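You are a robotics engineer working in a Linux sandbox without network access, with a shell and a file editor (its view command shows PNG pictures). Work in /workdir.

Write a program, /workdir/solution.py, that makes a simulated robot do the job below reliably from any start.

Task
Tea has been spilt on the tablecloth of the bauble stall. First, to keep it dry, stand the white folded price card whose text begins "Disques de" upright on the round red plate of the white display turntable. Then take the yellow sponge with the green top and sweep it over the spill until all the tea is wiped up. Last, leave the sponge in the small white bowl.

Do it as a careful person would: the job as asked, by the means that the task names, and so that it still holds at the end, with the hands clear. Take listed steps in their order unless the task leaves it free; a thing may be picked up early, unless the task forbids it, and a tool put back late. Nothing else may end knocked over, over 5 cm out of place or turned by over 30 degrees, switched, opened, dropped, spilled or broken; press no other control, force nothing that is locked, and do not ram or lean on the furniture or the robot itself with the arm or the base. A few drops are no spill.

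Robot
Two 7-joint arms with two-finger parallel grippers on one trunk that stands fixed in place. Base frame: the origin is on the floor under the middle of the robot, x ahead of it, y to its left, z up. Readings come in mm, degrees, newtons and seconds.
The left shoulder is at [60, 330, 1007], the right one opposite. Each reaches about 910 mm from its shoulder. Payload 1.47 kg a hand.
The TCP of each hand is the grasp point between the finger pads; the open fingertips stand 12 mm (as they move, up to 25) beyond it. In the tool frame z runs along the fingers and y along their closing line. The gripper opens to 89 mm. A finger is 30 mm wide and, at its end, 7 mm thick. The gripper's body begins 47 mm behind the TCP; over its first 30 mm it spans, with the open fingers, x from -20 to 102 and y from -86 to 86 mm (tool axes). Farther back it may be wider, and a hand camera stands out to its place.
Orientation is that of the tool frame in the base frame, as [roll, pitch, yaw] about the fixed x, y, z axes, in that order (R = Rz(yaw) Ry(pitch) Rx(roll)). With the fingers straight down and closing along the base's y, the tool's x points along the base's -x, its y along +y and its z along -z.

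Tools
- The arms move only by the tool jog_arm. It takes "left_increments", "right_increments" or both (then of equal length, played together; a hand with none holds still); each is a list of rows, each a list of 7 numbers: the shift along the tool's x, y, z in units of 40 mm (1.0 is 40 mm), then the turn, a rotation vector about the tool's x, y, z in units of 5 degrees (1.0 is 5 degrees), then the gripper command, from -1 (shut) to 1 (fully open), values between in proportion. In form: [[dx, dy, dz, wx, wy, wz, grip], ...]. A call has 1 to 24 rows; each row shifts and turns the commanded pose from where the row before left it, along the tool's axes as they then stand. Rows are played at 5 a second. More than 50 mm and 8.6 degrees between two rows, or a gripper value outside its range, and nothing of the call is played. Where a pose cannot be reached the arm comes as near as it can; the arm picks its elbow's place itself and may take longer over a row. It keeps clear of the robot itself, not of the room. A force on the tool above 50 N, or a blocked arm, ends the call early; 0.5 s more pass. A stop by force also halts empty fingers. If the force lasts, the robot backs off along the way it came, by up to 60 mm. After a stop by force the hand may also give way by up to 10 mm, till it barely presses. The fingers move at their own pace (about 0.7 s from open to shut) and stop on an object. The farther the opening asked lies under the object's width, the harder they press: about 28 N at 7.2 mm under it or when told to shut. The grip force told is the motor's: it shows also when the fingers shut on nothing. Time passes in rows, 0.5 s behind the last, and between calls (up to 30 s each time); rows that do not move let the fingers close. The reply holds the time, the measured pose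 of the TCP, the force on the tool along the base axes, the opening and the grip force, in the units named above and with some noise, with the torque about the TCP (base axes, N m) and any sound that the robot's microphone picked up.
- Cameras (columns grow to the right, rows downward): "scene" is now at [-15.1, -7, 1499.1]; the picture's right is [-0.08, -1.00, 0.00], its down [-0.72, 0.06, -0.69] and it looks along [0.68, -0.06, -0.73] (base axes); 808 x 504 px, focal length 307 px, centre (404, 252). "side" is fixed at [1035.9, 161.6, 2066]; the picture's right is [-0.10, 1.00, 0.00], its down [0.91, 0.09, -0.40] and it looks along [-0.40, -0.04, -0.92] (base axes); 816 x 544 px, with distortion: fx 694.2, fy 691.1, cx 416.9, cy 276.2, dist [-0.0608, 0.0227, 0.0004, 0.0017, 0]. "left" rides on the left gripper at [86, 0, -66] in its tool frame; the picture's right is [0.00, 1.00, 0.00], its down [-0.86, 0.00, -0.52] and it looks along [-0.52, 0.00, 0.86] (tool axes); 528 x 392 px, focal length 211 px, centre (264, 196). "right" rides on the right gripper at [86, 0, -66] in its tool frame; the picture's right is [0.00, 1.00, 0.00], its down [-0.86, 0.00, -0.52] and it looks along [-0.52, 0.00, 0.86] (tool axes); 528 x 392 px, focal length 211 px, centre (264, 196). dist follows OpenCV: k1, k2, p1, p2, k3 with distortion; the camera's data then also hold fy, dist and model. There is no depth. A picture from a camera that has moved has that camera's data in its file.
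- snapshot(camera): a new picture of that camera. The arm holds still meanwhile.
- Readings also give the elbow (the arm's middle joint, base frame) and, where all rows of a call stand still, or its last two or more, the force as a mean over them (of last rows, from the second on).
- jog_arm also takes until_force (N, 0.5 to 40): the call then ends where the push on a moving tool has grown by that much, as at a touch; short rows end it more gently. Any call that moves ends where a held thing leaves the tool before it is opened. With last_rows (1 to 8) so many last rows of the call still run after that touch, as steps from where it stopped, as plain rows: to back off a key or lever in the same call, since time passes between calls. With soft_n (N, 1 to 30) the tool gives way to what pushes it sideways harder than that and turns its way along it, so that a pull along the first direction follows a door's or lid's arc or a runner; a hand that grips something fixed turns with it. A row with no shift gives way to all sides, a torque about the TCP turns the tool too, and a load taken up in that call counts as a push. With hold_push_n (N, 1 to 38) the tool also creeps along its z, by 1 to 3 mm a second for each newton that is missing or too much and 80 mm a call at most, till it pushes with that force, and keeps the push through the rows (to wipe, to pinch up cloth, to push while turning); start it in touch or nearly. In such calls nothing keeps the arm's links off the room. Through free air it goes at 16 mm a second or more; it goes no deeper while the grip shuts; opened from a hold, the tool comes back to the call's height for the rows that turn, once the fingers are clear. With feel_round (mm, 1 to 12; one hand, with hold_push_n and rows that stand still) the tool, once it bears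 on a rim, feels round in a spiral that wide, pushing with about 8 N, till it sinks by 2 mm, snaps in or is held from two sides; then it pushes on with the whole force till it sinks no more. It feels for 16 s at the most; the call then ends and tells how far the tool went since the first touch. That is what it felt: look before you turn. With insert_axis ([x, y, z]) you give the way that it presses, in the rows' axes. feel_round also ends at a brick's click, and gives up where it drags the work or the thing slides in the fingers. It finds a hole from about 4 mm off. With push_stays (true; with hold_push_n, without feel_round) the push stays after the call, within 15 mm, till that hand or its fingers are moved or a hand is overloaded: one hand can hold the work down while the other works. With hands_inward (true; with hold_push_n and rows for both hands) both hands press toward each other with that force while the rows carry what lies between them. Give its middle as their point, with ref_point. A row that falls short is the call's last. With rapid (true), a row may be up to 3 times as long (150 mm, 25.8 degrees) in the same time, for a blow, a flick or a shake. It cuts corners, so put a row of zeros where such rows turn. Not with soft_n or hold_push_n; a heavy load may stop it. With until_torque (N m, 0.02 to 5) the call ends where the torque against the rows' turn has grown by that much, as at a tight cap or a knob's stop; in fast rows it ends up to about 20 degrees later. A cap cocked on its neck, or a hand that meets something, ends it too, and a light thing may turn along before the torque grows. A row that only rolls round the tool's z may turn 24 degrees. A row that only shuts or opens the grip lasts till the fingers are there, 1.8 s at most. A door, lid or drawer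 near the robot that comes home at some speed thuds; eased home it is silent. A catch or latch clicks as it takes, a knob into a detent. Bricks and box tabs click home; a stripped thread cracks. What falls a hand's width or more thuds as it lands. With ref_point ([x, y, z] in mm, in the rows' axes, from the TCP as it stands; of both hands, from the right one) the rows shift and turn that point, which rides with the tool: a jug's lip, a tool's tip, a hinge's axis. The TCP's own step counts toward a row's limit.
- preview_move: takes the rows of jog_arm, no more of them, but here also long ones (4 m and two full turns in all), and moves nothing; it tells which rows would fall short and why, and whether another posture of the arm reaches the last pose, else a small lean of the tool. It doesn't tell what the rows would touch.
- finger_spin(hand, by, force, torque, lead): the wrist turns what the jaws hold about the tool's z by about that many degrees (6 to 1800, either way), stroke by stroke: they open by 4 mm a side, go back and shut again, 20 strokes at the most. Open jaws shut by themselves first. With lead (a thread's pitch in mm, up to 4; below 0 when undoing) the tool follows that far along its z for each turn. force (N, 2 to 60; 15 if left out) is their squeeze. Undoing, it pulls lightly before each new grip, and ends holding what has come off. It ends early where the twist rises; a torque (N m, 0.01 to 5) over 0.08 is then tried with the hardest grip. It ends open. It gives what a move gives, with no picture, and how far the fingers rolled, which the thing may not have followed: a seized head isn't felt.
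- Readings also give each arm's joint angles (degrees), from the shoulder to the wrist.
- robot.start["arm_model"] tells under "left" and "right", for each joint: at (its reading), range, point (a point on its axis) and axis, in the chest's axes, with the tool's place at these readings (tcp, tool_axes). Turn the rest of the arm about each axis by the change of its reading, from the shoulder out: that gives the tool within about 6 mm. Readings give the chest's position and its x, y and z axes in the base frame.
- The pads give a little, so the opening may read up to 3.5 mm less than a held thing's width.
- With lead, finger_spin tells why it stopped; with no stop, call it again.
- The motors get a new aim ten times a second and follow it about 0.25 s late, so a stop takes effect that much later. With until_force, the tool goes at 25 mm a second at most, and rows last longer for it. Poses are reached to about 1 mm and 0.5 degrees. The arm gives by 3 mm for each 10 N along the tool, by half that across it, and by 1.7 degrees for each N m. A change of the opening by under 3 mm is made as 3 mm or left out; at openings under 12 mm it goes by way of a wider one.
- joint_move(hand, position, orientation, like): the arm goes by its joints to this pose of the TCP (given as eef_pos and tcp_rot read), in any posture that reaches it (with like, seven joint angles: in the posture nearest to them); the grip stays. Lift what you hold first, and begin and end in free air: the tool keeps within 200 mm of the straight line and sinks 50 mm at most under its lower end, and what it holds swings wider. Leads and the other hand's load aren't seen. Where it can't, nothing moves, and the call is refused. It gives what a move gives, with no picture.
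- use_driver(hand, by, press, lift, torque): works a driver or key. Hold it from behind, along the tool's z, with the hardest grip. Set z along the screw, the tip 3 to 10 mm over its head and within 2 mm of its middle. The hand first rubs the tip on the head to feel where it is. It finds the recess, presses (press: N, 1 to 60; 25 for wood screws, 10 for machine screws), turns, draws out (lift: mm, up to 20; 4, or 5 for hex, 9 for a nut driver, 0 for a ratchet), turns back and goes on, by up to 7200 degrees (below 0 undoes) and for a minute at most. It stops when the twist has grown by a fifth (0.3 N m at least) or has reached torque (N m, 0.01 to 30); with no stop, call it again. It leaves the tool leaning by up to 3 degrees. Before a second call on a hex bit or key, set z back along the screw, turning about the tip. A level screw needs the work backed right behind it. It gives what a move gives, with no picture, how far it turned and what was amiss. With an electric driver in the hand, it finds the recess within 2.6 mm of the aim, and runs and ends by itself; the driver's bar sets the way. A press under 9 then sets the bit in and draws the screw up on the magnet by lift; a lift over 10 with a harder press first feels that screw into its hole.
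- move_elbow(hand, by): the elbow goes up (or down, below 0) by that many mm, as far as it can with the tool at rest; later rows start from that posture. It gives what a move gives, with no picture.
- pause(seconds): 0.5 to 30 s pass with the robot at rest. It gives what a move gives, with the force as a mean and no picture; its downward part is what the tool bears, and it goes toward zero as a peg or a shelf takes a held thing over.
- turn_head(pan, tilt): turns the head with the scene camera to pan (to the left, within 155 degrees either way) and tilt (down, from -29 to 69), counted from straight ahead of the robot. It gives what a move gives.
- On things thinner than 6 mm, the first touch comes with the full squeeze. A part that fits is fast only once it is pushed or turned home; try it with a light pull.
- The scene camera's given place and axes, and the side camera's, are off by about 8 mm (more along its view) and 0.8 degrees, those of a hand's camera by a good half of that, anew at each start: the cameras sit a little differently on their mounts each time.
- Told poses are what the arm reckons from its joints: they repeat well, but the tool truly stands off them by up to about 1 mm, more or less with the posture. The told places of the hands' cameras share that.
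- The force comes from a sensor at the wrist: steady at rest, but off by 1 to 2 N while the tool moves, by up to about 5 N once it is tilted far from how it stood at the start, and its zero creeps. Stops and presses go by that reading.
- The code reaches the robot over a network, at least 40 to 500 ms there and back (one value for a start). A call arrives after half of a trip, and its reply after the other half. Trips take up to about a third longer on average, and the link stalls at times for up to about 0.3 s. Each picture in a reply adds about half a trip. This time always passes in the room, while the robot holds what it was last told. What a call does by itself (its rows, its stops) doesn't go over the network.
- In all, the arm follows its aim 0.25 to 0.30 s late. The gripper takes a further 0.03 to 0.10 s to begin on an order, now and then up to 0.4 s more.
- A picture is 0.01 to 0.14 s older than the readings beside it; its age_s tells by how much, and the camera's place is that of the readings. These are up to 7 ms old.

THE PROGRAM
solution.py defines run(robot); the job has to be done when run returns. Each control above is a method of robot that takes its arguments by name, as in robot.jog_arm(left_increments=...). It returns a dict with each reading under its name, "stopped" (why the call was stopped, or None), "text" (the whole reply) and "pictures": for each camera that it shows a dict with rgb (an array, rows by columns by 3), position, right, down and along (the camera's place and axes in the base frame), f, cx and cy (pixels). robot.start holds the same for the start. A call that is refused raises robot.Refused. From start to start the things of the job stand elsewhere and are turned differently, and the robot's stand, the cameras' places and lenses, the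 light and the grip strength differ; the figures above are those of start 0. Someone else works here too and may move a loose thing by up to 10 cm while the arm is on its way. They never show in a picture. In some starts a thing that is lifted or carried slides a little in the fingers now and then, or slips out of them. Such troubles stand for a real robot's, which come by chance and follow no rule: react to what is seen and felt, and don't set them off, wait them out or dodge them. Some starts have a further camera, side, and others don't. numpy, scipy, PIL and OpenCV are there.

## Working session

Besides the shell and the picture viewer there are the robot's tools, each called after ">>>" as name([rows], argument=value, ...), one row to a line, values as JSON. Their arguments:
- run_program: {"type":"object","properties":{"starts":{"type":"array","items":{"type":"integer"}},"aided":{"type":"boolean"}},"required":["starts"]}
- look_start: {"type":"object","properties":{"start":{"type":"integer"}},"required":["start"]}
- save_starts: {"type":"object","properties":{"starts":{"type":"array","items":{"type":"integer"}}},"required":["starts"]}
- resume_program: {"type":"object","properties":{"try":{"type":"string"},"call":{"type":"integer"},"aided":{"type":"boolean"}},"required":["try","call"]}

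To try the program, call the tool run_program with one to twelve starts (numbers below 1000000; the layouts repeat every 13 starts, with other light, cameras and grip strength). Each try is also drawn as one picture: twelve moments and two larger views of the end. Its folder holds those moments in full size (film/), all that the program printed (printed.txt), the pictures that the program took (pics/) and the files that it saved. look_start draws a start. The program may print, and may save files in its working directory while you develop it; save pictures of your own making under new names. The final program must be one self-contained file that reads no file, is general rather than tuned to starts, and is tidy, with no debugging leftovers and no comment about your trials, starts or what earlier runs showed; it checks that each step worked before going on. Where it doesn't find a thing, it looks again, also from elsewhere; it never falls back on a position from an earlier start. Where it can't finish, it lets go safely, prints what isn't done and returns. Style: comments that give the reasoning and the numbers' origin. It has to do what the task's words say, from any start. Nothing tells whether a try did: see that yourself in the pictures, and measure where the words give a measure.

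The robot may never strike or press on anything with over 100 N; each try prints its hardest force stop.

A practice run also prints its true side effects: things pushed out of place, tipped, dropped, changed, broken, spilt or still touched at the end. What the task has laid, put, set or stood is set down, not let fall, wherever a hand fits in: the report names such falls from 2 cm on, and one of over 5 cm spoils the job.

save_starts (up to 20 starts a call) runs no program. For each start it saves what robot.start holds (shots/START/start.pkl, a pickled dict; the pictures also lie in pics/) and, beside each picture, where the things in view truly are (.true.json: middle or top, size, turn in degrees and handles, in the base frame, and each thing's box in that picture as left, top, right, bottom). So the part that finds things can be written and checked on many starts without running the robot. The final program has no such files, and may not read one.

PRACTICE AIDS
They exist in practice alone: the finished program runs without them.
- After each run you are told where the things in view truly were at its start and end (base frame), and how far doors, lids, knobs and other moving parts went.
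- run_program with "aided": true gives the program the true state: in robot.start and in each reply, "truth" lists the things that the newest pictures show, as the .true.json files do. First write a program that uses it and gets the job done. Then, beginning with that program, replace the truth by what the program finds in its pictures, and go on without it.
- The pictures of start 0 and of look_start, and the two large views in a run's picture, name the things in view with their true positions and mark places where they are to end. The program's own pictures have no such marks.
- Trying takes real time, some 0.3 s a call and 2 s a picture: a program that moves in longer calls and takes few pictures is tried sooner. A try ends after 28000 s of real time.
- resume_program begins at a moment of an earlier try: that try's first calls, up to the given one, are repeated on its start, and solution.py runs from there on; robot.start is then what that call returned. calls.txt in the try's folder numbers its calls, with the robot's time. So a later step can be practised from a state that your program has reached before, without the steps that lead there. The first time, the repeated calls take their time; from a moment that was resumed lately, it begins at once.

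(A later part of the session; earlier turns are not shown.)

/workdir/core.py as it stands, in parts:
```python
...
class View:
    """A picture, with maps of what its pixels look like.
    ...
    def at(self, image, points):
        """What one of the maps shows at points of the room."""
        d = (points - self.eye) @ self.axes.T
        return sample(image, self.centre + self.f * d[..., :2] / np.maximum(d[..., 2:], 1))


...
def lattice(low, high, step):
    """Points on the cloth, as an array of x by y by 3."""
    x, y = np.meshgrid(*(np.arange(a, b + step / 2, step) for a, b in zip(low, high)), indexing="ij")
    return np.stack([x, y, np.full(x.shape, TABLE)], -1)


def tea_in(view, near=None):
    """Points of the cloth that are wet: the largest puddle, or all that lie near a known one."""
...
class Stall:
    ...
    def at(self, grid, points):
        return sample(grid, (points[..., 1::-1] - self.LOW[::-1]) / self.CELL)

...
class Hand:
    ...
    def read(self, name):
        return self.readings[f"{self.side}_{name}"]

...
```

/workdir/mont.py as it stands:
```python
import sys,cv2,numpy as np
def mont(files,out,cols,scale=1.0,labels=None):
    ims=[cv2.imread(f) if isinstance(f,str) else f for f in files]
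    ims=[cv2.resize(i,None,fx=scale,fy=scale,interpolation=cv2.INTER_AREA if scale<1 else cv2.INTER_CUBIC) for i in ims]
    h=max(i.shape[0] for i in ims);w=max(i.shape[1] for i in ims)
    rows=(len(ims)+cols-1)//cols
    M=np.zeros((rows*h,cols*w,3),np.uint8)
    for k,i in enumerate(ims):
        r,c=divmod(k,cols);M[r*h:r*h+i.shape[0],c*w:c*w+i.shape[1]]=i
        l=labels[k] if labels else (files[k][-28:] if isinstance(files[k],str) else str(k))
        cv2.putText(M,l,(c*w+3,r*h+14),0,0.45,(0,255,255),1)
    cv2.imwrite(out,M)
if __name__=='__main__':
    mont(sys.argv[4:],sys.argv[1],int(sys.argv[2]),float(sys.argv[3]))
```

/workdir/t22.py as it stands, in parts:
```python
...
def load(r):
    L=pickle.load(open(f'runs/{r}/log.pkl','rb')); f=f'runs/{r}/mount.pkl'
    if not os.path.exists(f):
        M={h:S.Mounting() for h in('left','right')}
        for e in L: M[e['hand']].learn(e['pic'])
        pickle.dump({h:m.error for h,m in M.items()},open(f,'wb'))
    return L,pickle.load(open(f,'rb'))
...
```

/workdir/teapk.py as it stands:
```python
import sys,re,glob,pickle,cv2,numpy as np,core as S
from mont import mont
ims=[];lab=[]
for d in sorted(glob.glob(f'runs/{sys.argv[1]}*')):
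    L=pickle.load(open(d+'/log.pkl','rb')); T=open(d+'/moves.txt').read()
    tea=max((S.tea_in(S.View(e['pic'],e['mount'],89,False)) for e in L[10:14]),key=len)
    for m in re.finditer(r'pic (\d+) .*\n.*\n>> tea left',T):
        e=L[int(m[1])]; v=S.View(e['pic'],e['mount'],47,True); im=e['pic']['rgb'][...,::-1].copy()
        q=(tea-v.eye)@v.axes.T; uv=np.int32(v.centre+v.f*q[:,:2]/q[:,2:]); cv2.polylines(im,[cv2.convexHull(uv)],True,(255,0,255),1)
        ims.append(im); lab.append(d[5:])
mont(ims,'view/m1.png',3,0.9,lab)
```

>>> run_program(starts=[35,37,38,39,40,41,49], aided=true)

```text
start 35: the program ran to its end; ended at 279 s after 133 calls; force stops 0; side effects: none; picture: runs/031_start35/film.png
truly, at the start (base frame, mm): christmas disc price card middle [527.0, -251.0, 787.0], turned -81.0 degrees; turntable top [560.0, 397.0, 796.0], turned -85.0 degrees; sponge middle [618.0, -11.0, 766.0]; weighing bowl middle [720.0, 179.0, 774.0], turned -38.0 degrees; turntable switch middle [478.0, 397.0, 767.0], slid to 0.0 (shut 0.0, open 14.0); turntable plate middle [560.0, 397.0, 792.0], turned to 0.0 degrees (shut 0.0, open 360.0); display turntable middle [560.0, 397.0, 768.0], turned -85.0 degrees; bauble middle [741.0, -97.0, 814.0], turned -27.0 degrees
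truly, at the end (base frame, mm): christmas disc price card middle [561.0, 396.0, 833.0], turned -80.0 degrees; turntable top [560.0, 397.0, 796.0], turned -85.0 degrees; sponge middle [733.0, 177.0, 799.0]; weighing bowl middle [720.0, 179.0, 774.0], turned -38.0 degrees; wooden peg middle [463.0, -463.0, 746.0], turned -90.0 degrees; turntable switch middle [478.0, 397.0, 767.0], slid to 0.0 (shut 0.0, open 14.0); eighteen euro price card middle [535.0, -598.0, 753.0], turned -86.0 degrees; turntable plate middle [560.0, 397.0, 792.0], turned to 0.3 degrees (shut 0.0, open 360.0); bauble cap middle [643.0, -630.0, 830.0], turned -56.0 degrees; display turntable middle [560.0, 397.0, 768.0], turned -85.0 degrees; bauble middle [629.0, -622.0, 797.0], turned -56.0 degrees; acrylic disc middle [600.0, -506.0, 751.0], turned -70.0 degrees; acrylic disc middle [567.0, -403.0, 751.0], turned -60.0 degrees; speckled card stand middle [639.0, -610.0, 761.0], turned -89.0 degrees; bauble middle [630.0, -739.0, 797.0], turned -64.0 degrees; acrylic disc middle [669.0, -441.0, 751.0], turned -62.0 degrees
truly, parts that move: turntable switch slides from 0 (shut) to 14 (open) mm: 0 at the start, 0 to 0 on the way, 0 at the end; turntable plate turns from 0 (shut) to 360 (open) degrees: 0 at the start, 0 to 0.3 on the way, 0.3 at the end
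Looking again: stopped in row 15 (left hand): the held thing left the tool; the commanded pose is now the meas
Done.

start 37: the program ran to its end; ended at 254 s after 127 calls; force stops 0; side effects: none; picture: runs/031_start37/film.png
truly, at the start (base frame, mm): christmas disc price card middle [558.0, -246.0, 787.0], turned 161.0 degrees; turntable top [619.0, 379.0, 796.0], turned 158.0 degrees; sponge middle [531.0, -2.0, 766.0]; weighing bowl middle [640.0, 167.0, 774.0], turned 57.0 degrees; bauble cap middle [643.0, -630.0, 830.0], turned -56.0 degrees; bauble cap middle [642.0, -745.0, 831.0], turned -64.0 degrees; eighteen euro price card middle [535.0, -598.0, 753.0], turned -86.0 degrees; bauble middle [629.0, -622.0, 797.0], turned -56.0 degrees; bauble middle [630.0, -739.0, 797.0], turned -64.0 degrees; speckled card stand middle [639.0, -610.0, 761.0], turned -89.0 degrees; dotted card stand middle [636.0, -732.0, 761.0], turned -95.0 degrees; wooden peg middle [470.0, -867.0, 769.0], turned -90.0 degrees; wooden peg middle [463.0, -463.0, 746.0], turned -90.0 degrees; acrylic disc middle [600.0, -506.0, 751.0], turned -70.0 degrees; bauble middle [609.0, -873.0, 795.0], turned -85.0 degrees; bauble cap middle [630.0, -883.0, 822.0], turned -85.0 degrees
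truly, at the end (base frame, mm): christmas disc price card middle [619.0, 381.0, 833.0], turned 71.0 degrees; turntable top [619.0, 379.0, 796.0], turned 158.0 degrees; sponge middle [648.0, 175.0, 800.0]; weighing bowl middle [638.0, 167.0, 774.0], turned 59.0 degrees; wooden peg middle [463.0, -463.0, 746.0], turned -90.0 degrees; eighteen euro price card middle [535.0, -598.0, 753.0], turned -86.0 degrees; bauble cap middle [643.0, -630.0, 830.0], turned -56.0 degrees; bauble middle [629.0, -622.0, 797.0], turned -56.0 degrees; acrylic disc middle [600.0, -506.0, 751.0], turned -70.0 degrees; acrylic disc middle [567.0, -403.0, 751.0], turned -60.0 degrees; turntable plate middle [619.0, 379.0, 792.0], turned to 0.3 degrees (shut 0.0, open 360.0); speckled card stand middle [639.0, -610.0, 761.0], turned -89.0 degrees; display turntable middle [619.0, 379.0, 768.0], turned 158.0 degrees; turntable switch middle [657.0, 452.0, 767.0], slid to 0.0 (shut 0.0, open 14.0); bauble middle [630.0, -739.0, 797.0], turned -64.0 degrees; acrylic disc middle [669.0, -441.0, 751.0], turned -62.0 degrees
truly, parts that move: turntable plate turns from 0 (shut) to 360 (open) degrees: 0 at the start, 0 to 0.3 on the way, 0.3 at the end; turntable switch slides from 0 (shut) to 14 (open) mm: 0 at the start, 0 to 0 on the way, 0 at the end; cash box key turns from 0 (shut) to 90 (open) degrees: 0 at the start, 0 to 0 on the way, 0 at the end
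Looking again: stopped in row 19 (left hand): the held thing left the tool; the commanded pose is now the meas
Done.

start 38: the program ran to its end; ended at 227 s after 108 calls; force stops 0; side effects: none; picture: runs/031_start38/film.png
truly, at the start (base frame, mm): christmas disc price card middle [511.0, -295.0, 787.0], turned 92.0 degrees; turntable top [565.0, 547.0, 796.0], turned -152.0 degrees; sponge middle [500.0, 33.0, 766.0]; weighing bowl middle [485.0, 305.0, 774.0], turned 176.0 degrees; bauble middle [691.0, -96.0, 814.0], turned -27.0 degrees; bauble cap middle [707.0, -65.0, 823.0], turned -27.0 degrees; turntable plate middle [565.0, 547.0, 792.0], turned to 0.0 degrees (shut 0.0, open 360.0); display turntable middle [565.0, 547.0, 768.0], turned -152.0 degrees; bauble middle [699.0, 20.0, 786.0], turned -25.0 degrees; bauble middle [720.0, -203.0, 787.0], turned -32.0 degrees; bauble cap middle [738.0, -173.0, 794.0], turned -32.0 degrees; bauble cap middle [714.0, 51.0, 795.0], turned -25.0 degrees; bauble cap middle [723.0, -243.0, 797.0], turned -33.0 degrees; bauble middle [703.0, -273.0, 790.0], turned -33.0 degrees; acrylic disc middle [594.0, -337.0, 751.0], turned -52.0 degrees; bauble middle [792.0, -95.0, 801.0], turned -32.0 degrees
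truly, at the end (base frame, mm): christmas disc price card middle [569.0, 545.0, 833.0], turned 119.0 degrees; turntable top [565.0, 547.0, 796.0], turned -152.0 degrees; sponge middle [491.0, 315.0, 799.0]; weighing bowl middle [485.0, 305.0, 774.0], turned 176.0 degrees; turntable plate middle [565.0, 547.0, 792.0], turned to 0.1 degrees (shut 0.0, open 360.0); bauble cap middle [593.0, -629.0, 830.0], turned -56.0 degrees; wooden peg middle [413.0, -463.0, 746.0], turned -90.0 degrees; eighteen euro price card middle [485.0, -598.0, 753.0], turned -86.0 degrees; bauble middle [579.0, -622.0, 797.0], turned -56.0 degrees; display turntable middle [565.0, 547.0, 768.0], turned -152.0 degrees; turntable switch middle [533.0, 622.0, 767.0], slid to 0.0 (shut 0.0, open 14.0); acrylic disc middle [550.0, -506.0, 751.0], turned -70.0 degrees; acrylic disc middle [517.0, -403.0, 751.0], turned -60.0 degrees; speckled card stand middle [589.0, -610.0, 761.0], turned -89.0 degrees; bauble cap middle [699.0, -581.0, 831.0], turned -60.0 degrees; bauble middle [580.0, -738.0, 797.0], turned -64.0 degrees
truly, parts that move: turntable plate turns from 0 (shut) to 360 (open) degrees: 0 at the start, 0 to 0.1 on the way, 0.1 at the end; cash box key turns from 0 (shut) to 90 (open) degrees: 0 at the start, 0 to 0 on the way, 0 at the end; cash box lid turns from 0 (shut) to 105 (open) degrees: -0 at the start, -0 to -0 on the way, -0 at the end; turntable switch slides from 0 (shut) to 14 (open) mm: 0 at the start, 0 to 0 on the way, 0 at the end
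Done.

start 39: the program ran to its end; ended at 265 s after 121 calls; force stops 0; side effects: none; picture: runs/031_start39/film.png
truly, at the start (base frame, mm): christmas disc price card middle [600.0, -243.0, 787.0], turned -159.0 degrees; turntable top [621.0, 458.0, 796.0], turned -103.0 degrees; sponge middle [730.0, 152.0, 766.0]; weighing bowl middle [565.0, 11.0, 774.0], turned -149.0 degrees; turntable plate middle [621.0, 458.0, 792.0], turned to 0.0 degrees (shut 0.0, open 360.0); bauble middle [741.0, -97.0, 814.0], turned -27.0 degrees; turntable switch middle [543.0, 483.0, 767.0], slid to 0.0 (shut 0.0, open 14.0); bauble cap middle [757.0, -65.0, 823.0], turned -27.0 degrees; display turntable middle [621.0, 458.0, 768.0], turned -103.0 degrees; acrylic disc middle [644.0, -337.0, 751.0], turned -52.0 degrees; acrylic disc middle [567.0, -403.0, 751.0], turned -60.0 degrees; bauble cap middle [764.0, 51.0, 795.0], turned -25.0 degrees; bauble middle [770.0, -203.0, 787.0], turned -32.0 degrees; bauble middle [753.0, -273.0, 790.0], turned -33.0 degrees; bauble middle [749.0, 20.0, 786.0], turned -25.0 degrees; bauble cap middle [773.0, -243.0, 797.0], turned -33.0 degrees
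truly, at the end (base frame, mm): christmas disc price card middle [622.0, 460.0, 833.0], turned 101.0 degrees; turntable top [621.0, 458.0, 796.0], turned -103.0 degrees; sponge middle [575.0, 4.0, 800.0]; weighing bowl middle [565.0, 11.0, 774.0], turned -149.0 degrees; wooden peg middle [463.0, -463.0, 746.0], turned -90.0 degrees; turntable switch middle [543.0, 483.0, 767.0], slid to 0.0 (shut 0.0, open 14.0); eighteen euro price card middle [535.0, -598.0, 753.0], turned -86.0 degrees; bauble cap middle [643.0, -630.0, 830.0], turned -56.0 degrees; turntable plate middle [621.0, 458.0, 792.0], turned to -0.0 degrees (shut 0.0, open 360.0); bauble middle [629.0, -622.0, 797.0], turned -56.0 degrees; acrylic disc middle [600.0, -506.0, 751.0], turned -70.0 degrees; display turntable middle [621.0, 458.0, 768.0], turned -103.0 degrees; acrylic disc middle [567.0, -403.0, 751.0], turned -60.0 degrees; speckled card stand middle [639.0, -610.0, 761.0], turned -89.0 degrees; bauble middle [630.0, -739.0, 797.0], turned -64.0 degrees; acrylic disc middle [669.0, -441.0, 751.0], turned -62.0 degrees
truly, parts that move: turntable plate turns from 0 (shut) to 360 (open) degrees: 0 at the start, 0 to 0 on the way, -0 at the end; turntable switch slides from 0 (shut) to 14 (open) mm: 0 at the start, 0 to 0 on the way, 0 at the end; cash box key turns from 0 (shut) to 90 (open) degrees: 0 at the start, 0 to 0 on the way, 0 at the end
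Done.

start 40: the program ran to its end; ended at 229 s after 104 calls; force stops 0; side effects: none; picture: runs/031_start40/film.png
truly, at the start (base frame, mm): christmas disc price card middle [516.0, -231.0, 787.0], turned -59.0 degrees; turntable top [638.0, 385.0, 796.0], turned 72.0 degrees; sponge middle [710.0, 200.0, 766.0]; weighing bowl middle [560.0, 200.0, 774.0], turned -90.0 degrees; turntable plate middle [638.0, 385.0, 792.0], turned to 0.0 degrees (shut 0.0, open 360.0); bauble middle [741.0, -47.0, 814.0], turned -27.0 degrees; display turntable middle [638.0, 385.0, 768.0], turned 72.0 degrees; acrylic disc middle [644.0, -287.0, 751.0], turned -52.0 degrees; bauble cap middle [757.0, -15.0, 823.0], turned -27.0 degrees; acrylic disc middle [567.0, -353.0, 751.0], turned -60.0 degrees; bauble middle [753.0, -223.0, 790.0], turned -33.0 degrees; bauble middle [770.0, -153.0, 787.0], turned -32.0 degrees; bauble cap middle [773.0, -193.0, 797.0], turned -33.0 degrees; bauble cap middle [788.0, -123.0, 794.0], turned -32.0 degrees; wooden peg middle [463.0, -413.0, 746.0], turned -90.0 degrees; turntable switch middle [714.0, 353.0, 767.0], slid to 0.0 (shut 0.0, open 14.0)
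truly, at the end (base frame, mm): christmas disc price card middle [636.0, 384.0, 833.0], turned -80.0 degrees; turntable top [638.0, 385.0, 796.0], turned 72.0 degrees; sponge middle [573.0, 197.0, 800.0]; weighing bowl middle [560.0, 200.0, 774.0], turned -90.0 degrees; eighteen euro price card middle [535.0, -548.0, 753.0], turned -86.0 degrees; bauble cap middle [643.0, -580.0, 830.0], turned -56.0 degrees; wooden peg middle [463.0, -413.0, 746.0], turned -90.0 degrees; bauble middle [629.0, -572.0, 797.0], turned -56.0 degrees; acrylic disc middle [600.0, -456.0, 751.0], turned -70.0 degrees; bauble cap middle [642.0, -695.0, 831.0], turned -64.0 degrees; speckled card stand middle [639.0, -560.0, 761.0], turned -89.0 degrees; bauble middle [630.0, -689.0, 797.0], turned -64.0 degrees; turntable plate middle [638.0, 385.0, 792.0], turned to 0.0 degrees (shut 0.0, open 360.0); acrylic disc middle [567.0, -353.0, 751.0], turned -60.0 degrees; display turntable middle [638.0, 385.0, 768.0], turned 72.0 degrees; dotted card stand middle [636.0, -682.0, 761.0], turned -95.0 degrees
truly, parts that move: turntable plate turns from 0 (shut) to 360 (open) degrees: 0 at the start, 0 to 0 on the way, 0 at the end; turntable switch slides from 0 (shut) to 14 (open) mm: 0 at the start, 0 to 0 on the way, 0 at the end
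Done.

start 41: the program ran to its end; ended at 255 s after 127 calls; force stops 0; side effects: none; picture: runs/031_start41/film.png
truly, at the start (base frame, mm): christmas disc price card middle [461.0, -222.0, 787.0], turned -93.0 degrees; turntable top [514.0, 434.0, 796.0], turned -45.0 degrees; sponge middle [468.0, 103.0, 766.0]; weighing bowl middle [608.0, 152.0, 774.0], turned -112.0 degrees; turntable plate middle [514.0, 434.0, 792.0], turned to 0.0 degrees (shut 0.0, open 360.0); turntable switch middle [452.0, 381.0, 767.0], slid to 0.0 (shut 0.0, open 14.0); display turntable middle [514.0, 434.0, 768.0], turned -45.0 degrees; bauble middle [691.0, -97.0, 814.0], turned -27.0 degrees; bauble cap middle [707.0, -65.0, 823.0], turned -27.0 degrees; bauble middle [720.0, -203.0, 787.0], turned -32.0 degrees; acrylic disc middle [594.0, -337.0, 751.0], turned -52.0 degrees; bauble cap middle [738.0, -173.0, 794.0], turned -32.0 degrees; bauble cap middle [723.0, -243.0, 797.0], turned -33.0 degrees; bauble middle [703.0, -273.0, 790.0], turned -33.0 degrees; bauble middle [699.0, 20.0, 786.0], turned -25.0 degrees; acrylic disc middle [517.0, -403.0, 751.0], turned -60.0 degrees
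truly, at the end (base frame, mm): christmas disc price card middle [515.0, 435.0, 833.0], turned -80.0 degrees; turntable top [514.0, 434.0, 796.0], turned -45.0 degrees; sponge middle [618.0, 160.0, 800.0]; weighing bowl middle [608.0, 152.0, 774.0], turned -112.0 degrees; turntable plate middle [514.0, 434.0, 792.0], turned to -0.3 degrees (shut 0.0, open 360.0); bauble cap middle [593.0, -630.0, 830.0], turned -56.0 degrees; wooden peg middle [413.0, -463.0, 746.0], turned -90.0 degrees; display turntable middle [514.0, 434.0, 768.0], turned -45.0 degrees; eighteen euro price card middle [485.0, -598.0, 753.0], turned -86.0 degrees; bauble middle [579.0, -622.0, 797.0], turned -56.0 degrees; turntable switch middle [452.0, 381.0, 767.0], slid to 0.0 (shut 0.0, open 14.0); acrylic disc middle [550.0, -506.0, 751.0], turned -70.0 degrees; acrylic disc middle [517.0, -403.0, 751.0], turned -60.0 degrees; speckled card stand middle [589.0, -610.0, 761.0], turned -89.0 degrees; bauble cap middle [592.0, -745.0, 831.0], turned -64.0 degrees; bauble cap middle [699.0, -581.0, 831.0], turned -60.0 degrees
truly, parts that move: turntable plate turns from 0 (shut) to 360 (open) degrees: 0 at the start, -0.3 to 0 on the way, -0.3 at the end; turntable switch slides from 0 (shut) to 14 (open) mm: 0 at the start, 0 to 0 on the way, 0 at the end
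Looking again: stopped in row 20 (left hand): the held thing left the tool; the commanded pose is now the meas
Done.

start 49: the program ran to its end; ended at 347 s after 174 calls; force stops 0; side effects: none; picture: runs/031_start49/film.png
truly, at the start (base frame, mm): christmas disc price card middle [565.0, -303.0, 787.0], turned -56.0 degrees; turntable top [576.0, 336.0, 796.0], turned -29.0 degrees; sponge middle [578.0, -7.0, 766.0]; weighing bowl middle [523.0, 154.0, 774.0], turned 77.0 degrees; turntable switch middle [531.0, 268.0, 767.0], slid to 0.0 (shut 0.0, open 14.0); turntable plate middle [576.0, 336.0, 792.0], turned to 0.0 degrees (shut 0.0, open 360.0); display turntable middle [576.0, 336.0, 768.0], turned -29.0 degrees; bauble middle [741.0, -97.0, 814.0], turned -27.0 degrees; bauble cap middle [757.0, -65.0, 823.0], turned -27.0 degrees; acrylic disc middle [644.0, -337.0, 751.0], turned -52.0 degrees; acrylic disc middle [567.0, -403.0, 751.0], turned -60.0 degrees; bauble middle [770.0, -203.0, 787.0], turned -32.0 degrees; bauble middle [753.0, -273.0, 790.0], turned -33.0 degrees; bauble cap middle [773.0, -243.0, 797.0], turned -33.0 degrees; bauble cap middle [788.0, -173.0, 794.0], turned -32.0 degrees; wooden peg middle [463.0, -463.0, 746.0], turned -90.0 degrees
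truly, at the end (base frame, mm): christmas disc price card middle [580.0, 325.0, 833.0], turned -60.0 degrees; turntable top [576.0, 336.0, 796.0], turned -29.0 degrees; sponge middle [532.0, 164.0, 800.0]; weighing bowl middle [523.0, 154.0, 774.0], turned 76.0 degrees; wooden peg middle [463.0, -463.0, 746.0], turned -90.0 degrees; eighteen euro price card middle [535.0, -598.0, 753.0], turned -86.0 degrees; bauble middle [629.0, -622.0, 797.0], turned -56.0 degrees; acrylic disc middle [600.0, -506.0, 751.0], turned -70.0 degrees; acrylic disc middle [567.0, -403.0, 751.0], turned -60.0 degrees; turntable plate middle [576.0, 336.0, 792.0], turned to -0.0 degrees (shut 0.0, open 360.0); speckled card stand middle [639.0, -610.0, 761.0], turned -89.0 degrees; display turntable middle [576.0, 336.0, 768.0], turned -29.0 degrees; bauble middle [630.0, -739.0, 797.0], turned -64.0 degrees; turntable switch middle [531.0, 268.0, 767.0], slid to 0.0 (shut 0.0, open 14.0); acrylic disc middle [669.0, -441.0, 751.0], turned -62.0 degrees; dotted card stand middle [636.0, -732.0, 761.0], turned -95.0 degrees
truly, parts that move: turntable switch slides from 0 (shut) to 14 (open) mm: 0 at the start, 0 to 0 on the way, 0 at the end; turntable plate turns from 0 (shut) to 360 (open) degrees: 0 at the start, 0 to 0 on the way, -0 at the end
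Looking again: stopped in row 9 (left hand): the held thing left the tool; the commanded pose is now the measu
Looking again: stopped in row 3 (left hand): the held thing left the tool; the commanded pose is now the measu
Looking again: stopped in row 23 (left hand): the held thing left the tool; the commanded pose is now the meas
Looking again: stopped in row 10 (left hand): the held thing left the tool; the commanded pose is now the meas
Done.
```

```bash
cd /workdir && export OMP_NUM_THREADS=1 OPENBLAS_NUM_THREADS=1 && python3 ev.py 031 | cut -c1-150 && python3 teapk.py 031
```

```text
== 031_start35
 w0.79 w0.26
 plan card left [526 -250 817 -81 25] None
 fit card 1 0.56 e28
 plan card left [532 -197 817 -81 20] None
66l [569  85 831] F0 o15.2 LEFT c[555,48,787]y-116.0t0 s[618,-11,766] 
>> t hand): the held thing left the tool; the co
 plan card left [556 48 813 -116 0] None
 plan sponge left [635 -3 788 28 20] None
>> tea left 0
 plan sponge left [637 -1 788 29 20] None
 fit sponge 2 0.6 e7
>> tea left 0
>> Done.
Fmax 3.0
== 031_start37
2l [ 429  174 1030] F0 o88.9    [-2, -16, 22, 122, 6, 73, 169]
3l [ 428  174 1030] F1 o88.9    [-52, -36, 58, 120, 31, 82, 175] w0.27 w0.85
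 plan card left [558 -244 817 -19 30] None
54l [606 -37 855] F0 o15.1 LEFT c[578,-94,787]y65.0t0 s[531,-2,766] 
>> t hand): the held thing left the tool; the co
 plan card left [577 -93 815 -115 10] None
 plan sponge right [532 22 784 90 0] None
>> tea left 0
 plan sponge right [531 27 784 89 0] None
 fit sponge 2 0.52 e8
>> tea left 0
>> Done.
Fmax 3.5
== 031_start38
3l [ 452  346 1030] F0 o88.7    [26, -18, -25, 123, -8, 73, -175] w0.28 w0.78
 plan card left [512 -294 817 -87 35] None
 plan sponge right [524 40 784 15 0] None
>> tea left 0
 plan sponge right [530 40 784 16 0] None
 fit sponge 2 0.5 e15
>> tea left 0
>> Done.
Fmax 2.9
== 031_start39
2l [ 458  208 1032] F0 o88.9    [27, -12, -9, 119, -2, 72, 171]
3l [ 458  209 1030] F0 o88.9    [-55, -28, 60, 118, 24, 78, 175] w0.87 w0.25
 plan card right [600 -242 813 21 0] [550 -230 813 -30 0]
 plan card left [550 -230 817 -30 25] None
72l [546 365 917] F1 o62.3    [-166, 6, 158, 146, -43, 6, 44]
 plan sponge left [748 161 788 30 20] None
>> tea left 0
 plan sponge left [750 163 788 31 20] None
 fit sponge 2 0.57 e5
>> tea left 0
>> Done.
Fmax 3.3
== 031_start40
 w0.8 w0.28
 plan card left [516 -232 817 -58 20] None
 plan sponge left [708 179 786 -99 10] None
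>> tea left 0
 plan sponge left [713 220 786 82 10] None
 fit sponge 2 0.58 e8
>> tea left 0
>> Done.
Fmax 3.3
== 031_start41
 w0.81 w0.29
 plan card left [462 -221 816 -92 15] None
54l [536 103 872] F0 o15.4 LEFT c[549,60,787]y-79.0t0 s[468,103,766] 
>> t hand): the held thing left the tool; the co
 plan card left [550 61 813 -79 0] None
 plan sponge right [491 107 784 7 0] None
>> tea left 0
 plan sponge right [494 106 784 6 0] None
 fit sponge 2 0.52 e6
>> tea left 0
>> Done.
Fmax 3.9
== 031_start49
 w0.84 w0.34
 plan card left [564 -303 817 -56 35] None
54l [ 565 -155  832] F1 o15.6 LEFT c[566,-205,787]y-86.0t0 s[578,-7,766] 
>>  hand): the held thing left the tool; the com
 plan card left [566 -206 817 -86 25] None
 fit card 1 0.42 e30
 plan card left [516 -222 817 -78 20] None
87l [ 530 -219  832] F0 o15.2 LEFT c[530,-221,787]y-88.0t0 s[578,-7,766] 
>>  hand): the held thing left the tool; the com
 plan card left [530 -220 817 -88 25] None
108l [638 177 855] F0 o15.2 LEFT c[641,122,787]y-82.0t0 s[578,-7,766] 
>> t hand): the held thing left the tool; the co
 plan card left [642 122 813 -82 0] None
123l [575 335 874] F0 o15.6 LEFT c[580,325,833]y-60.0t0 s[578,-7,766] 
>> t hand): the held thing left the tool; the co
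 plan sponge right [602 -13 784 -15 0] None
>> tea left 0
 plan sponge right [555 0 784 165 0] None
 fit sponge 2 0.46 e12
>> tea left 0
>> Done.
Fmax 4.3
```

View /workdir/view/m1.png

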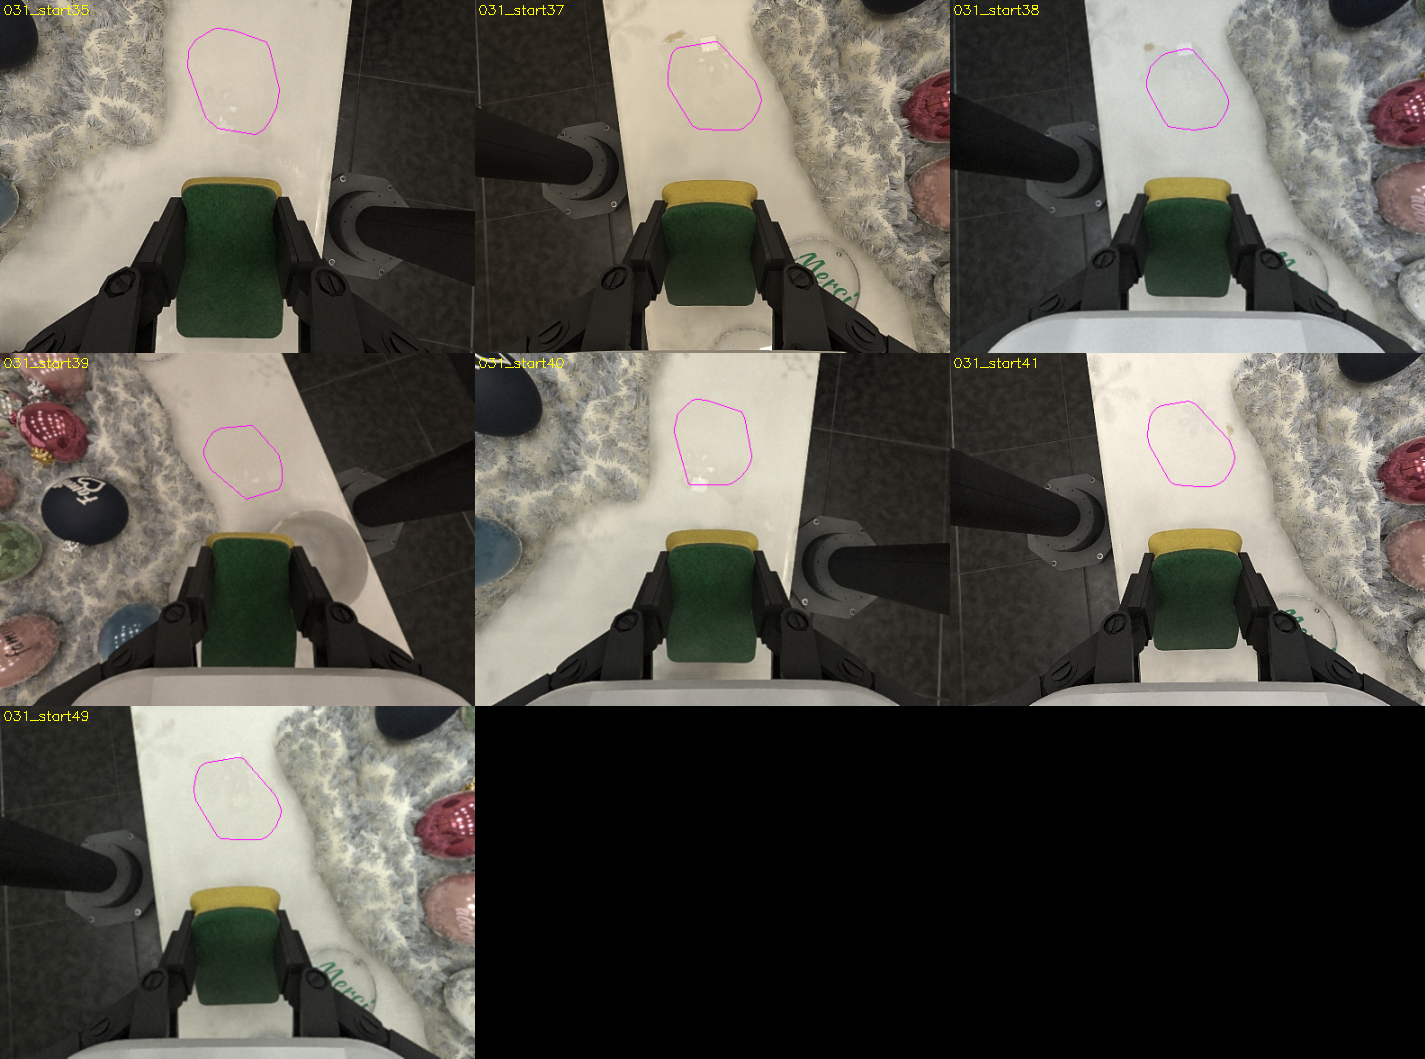

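```bash
cd /workdir && export OMP_NUM_THREADS=1 OPENBLAS_NUM_THREADS=1 && cat mont.py && cat > teaba.py <<'E'
"""teaba.py runs... : top-down rectified before/after pictures of the spill"""
import sys,re,glob,pickle,cv2,numpy as np,core as S
from mont import mont
ims=[];lab=[]
ds=[d for a in sys.argv[1:] for d in sorted(glob.glob(f'runs/{a}*'))]
for d in ds:
    L=pickle.load(open(d+'/log.pkl','rb')); T=open(d+'/moves.txt').read()
    V=[S.View(e['pic'],e['mount'],89,False) for e in L[10:14]]
    teas=[S.tea_in(v) for v in V]; k=int(np.argmax([len(t) for t in teas])); tea=teas[k]; c=tea.mean(0)
    P=S.lattice(c[:2]-110,c[:2]+110,1)[::-1,::-1]
    def top(v,e): return np.uint8(v.at(e['pic']['rgb'].astype(np.float32),P))[...,::-1].copy()
    ims.append(top(V[k],L[10+k])); lab.append(d[9:]+' before')
    m=list(re.finditer(r'pic (\d+) .*\n.*\n>> tea left',T))[-1]
    e=L[int(m[1])]; ims.append(top(S.View(e['pic'],e['mount'],47,True),e)); lab.append('after')
mont(ims,'view/m1.png',6,1.2,lab)
E
python3 teaba.py 031 030
```

```text
import sys,cv2,numpy as np
def mont(files,out,cols,scale=1.0,labels=None):
    ims=[cv2.imread(f) if isinstance(f,str) else f for f in files]
    ims=[cv2.resize(i,None,fx=scale,fy=scale,interpolation=cv2.INTER_AREA if scale<1 else cv2.INTER_CUBIC) for i in ims]
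    h=max(i.shape[0] for i in ims);w=max(i.shape[1] for i in ims)
    rows=(len(ims)+cols-1)//cols
    M=np.zeros((rows*h,cols*w,3),np.uint8)
    for k,i in enumerate(ims):
        r,c=divmod(k,cols);M[r*h:r*h+i.shape[0],c*w:c*w+i.shape[1]]=i
        l=labels[k] if labels else (files[k][-28:] if isinstance(files[k],str) else str(k))
        cv2.putText(M,l,(c*w+3,r*h+14),0,0.45,(0,255,255),1)
    cv2.imwrite(out,M)
if __name__=='__main__':
    mont(sys.argv[4:],sys.argv[1],int(sys.argv[2]),float(sys.argv[3]))
```

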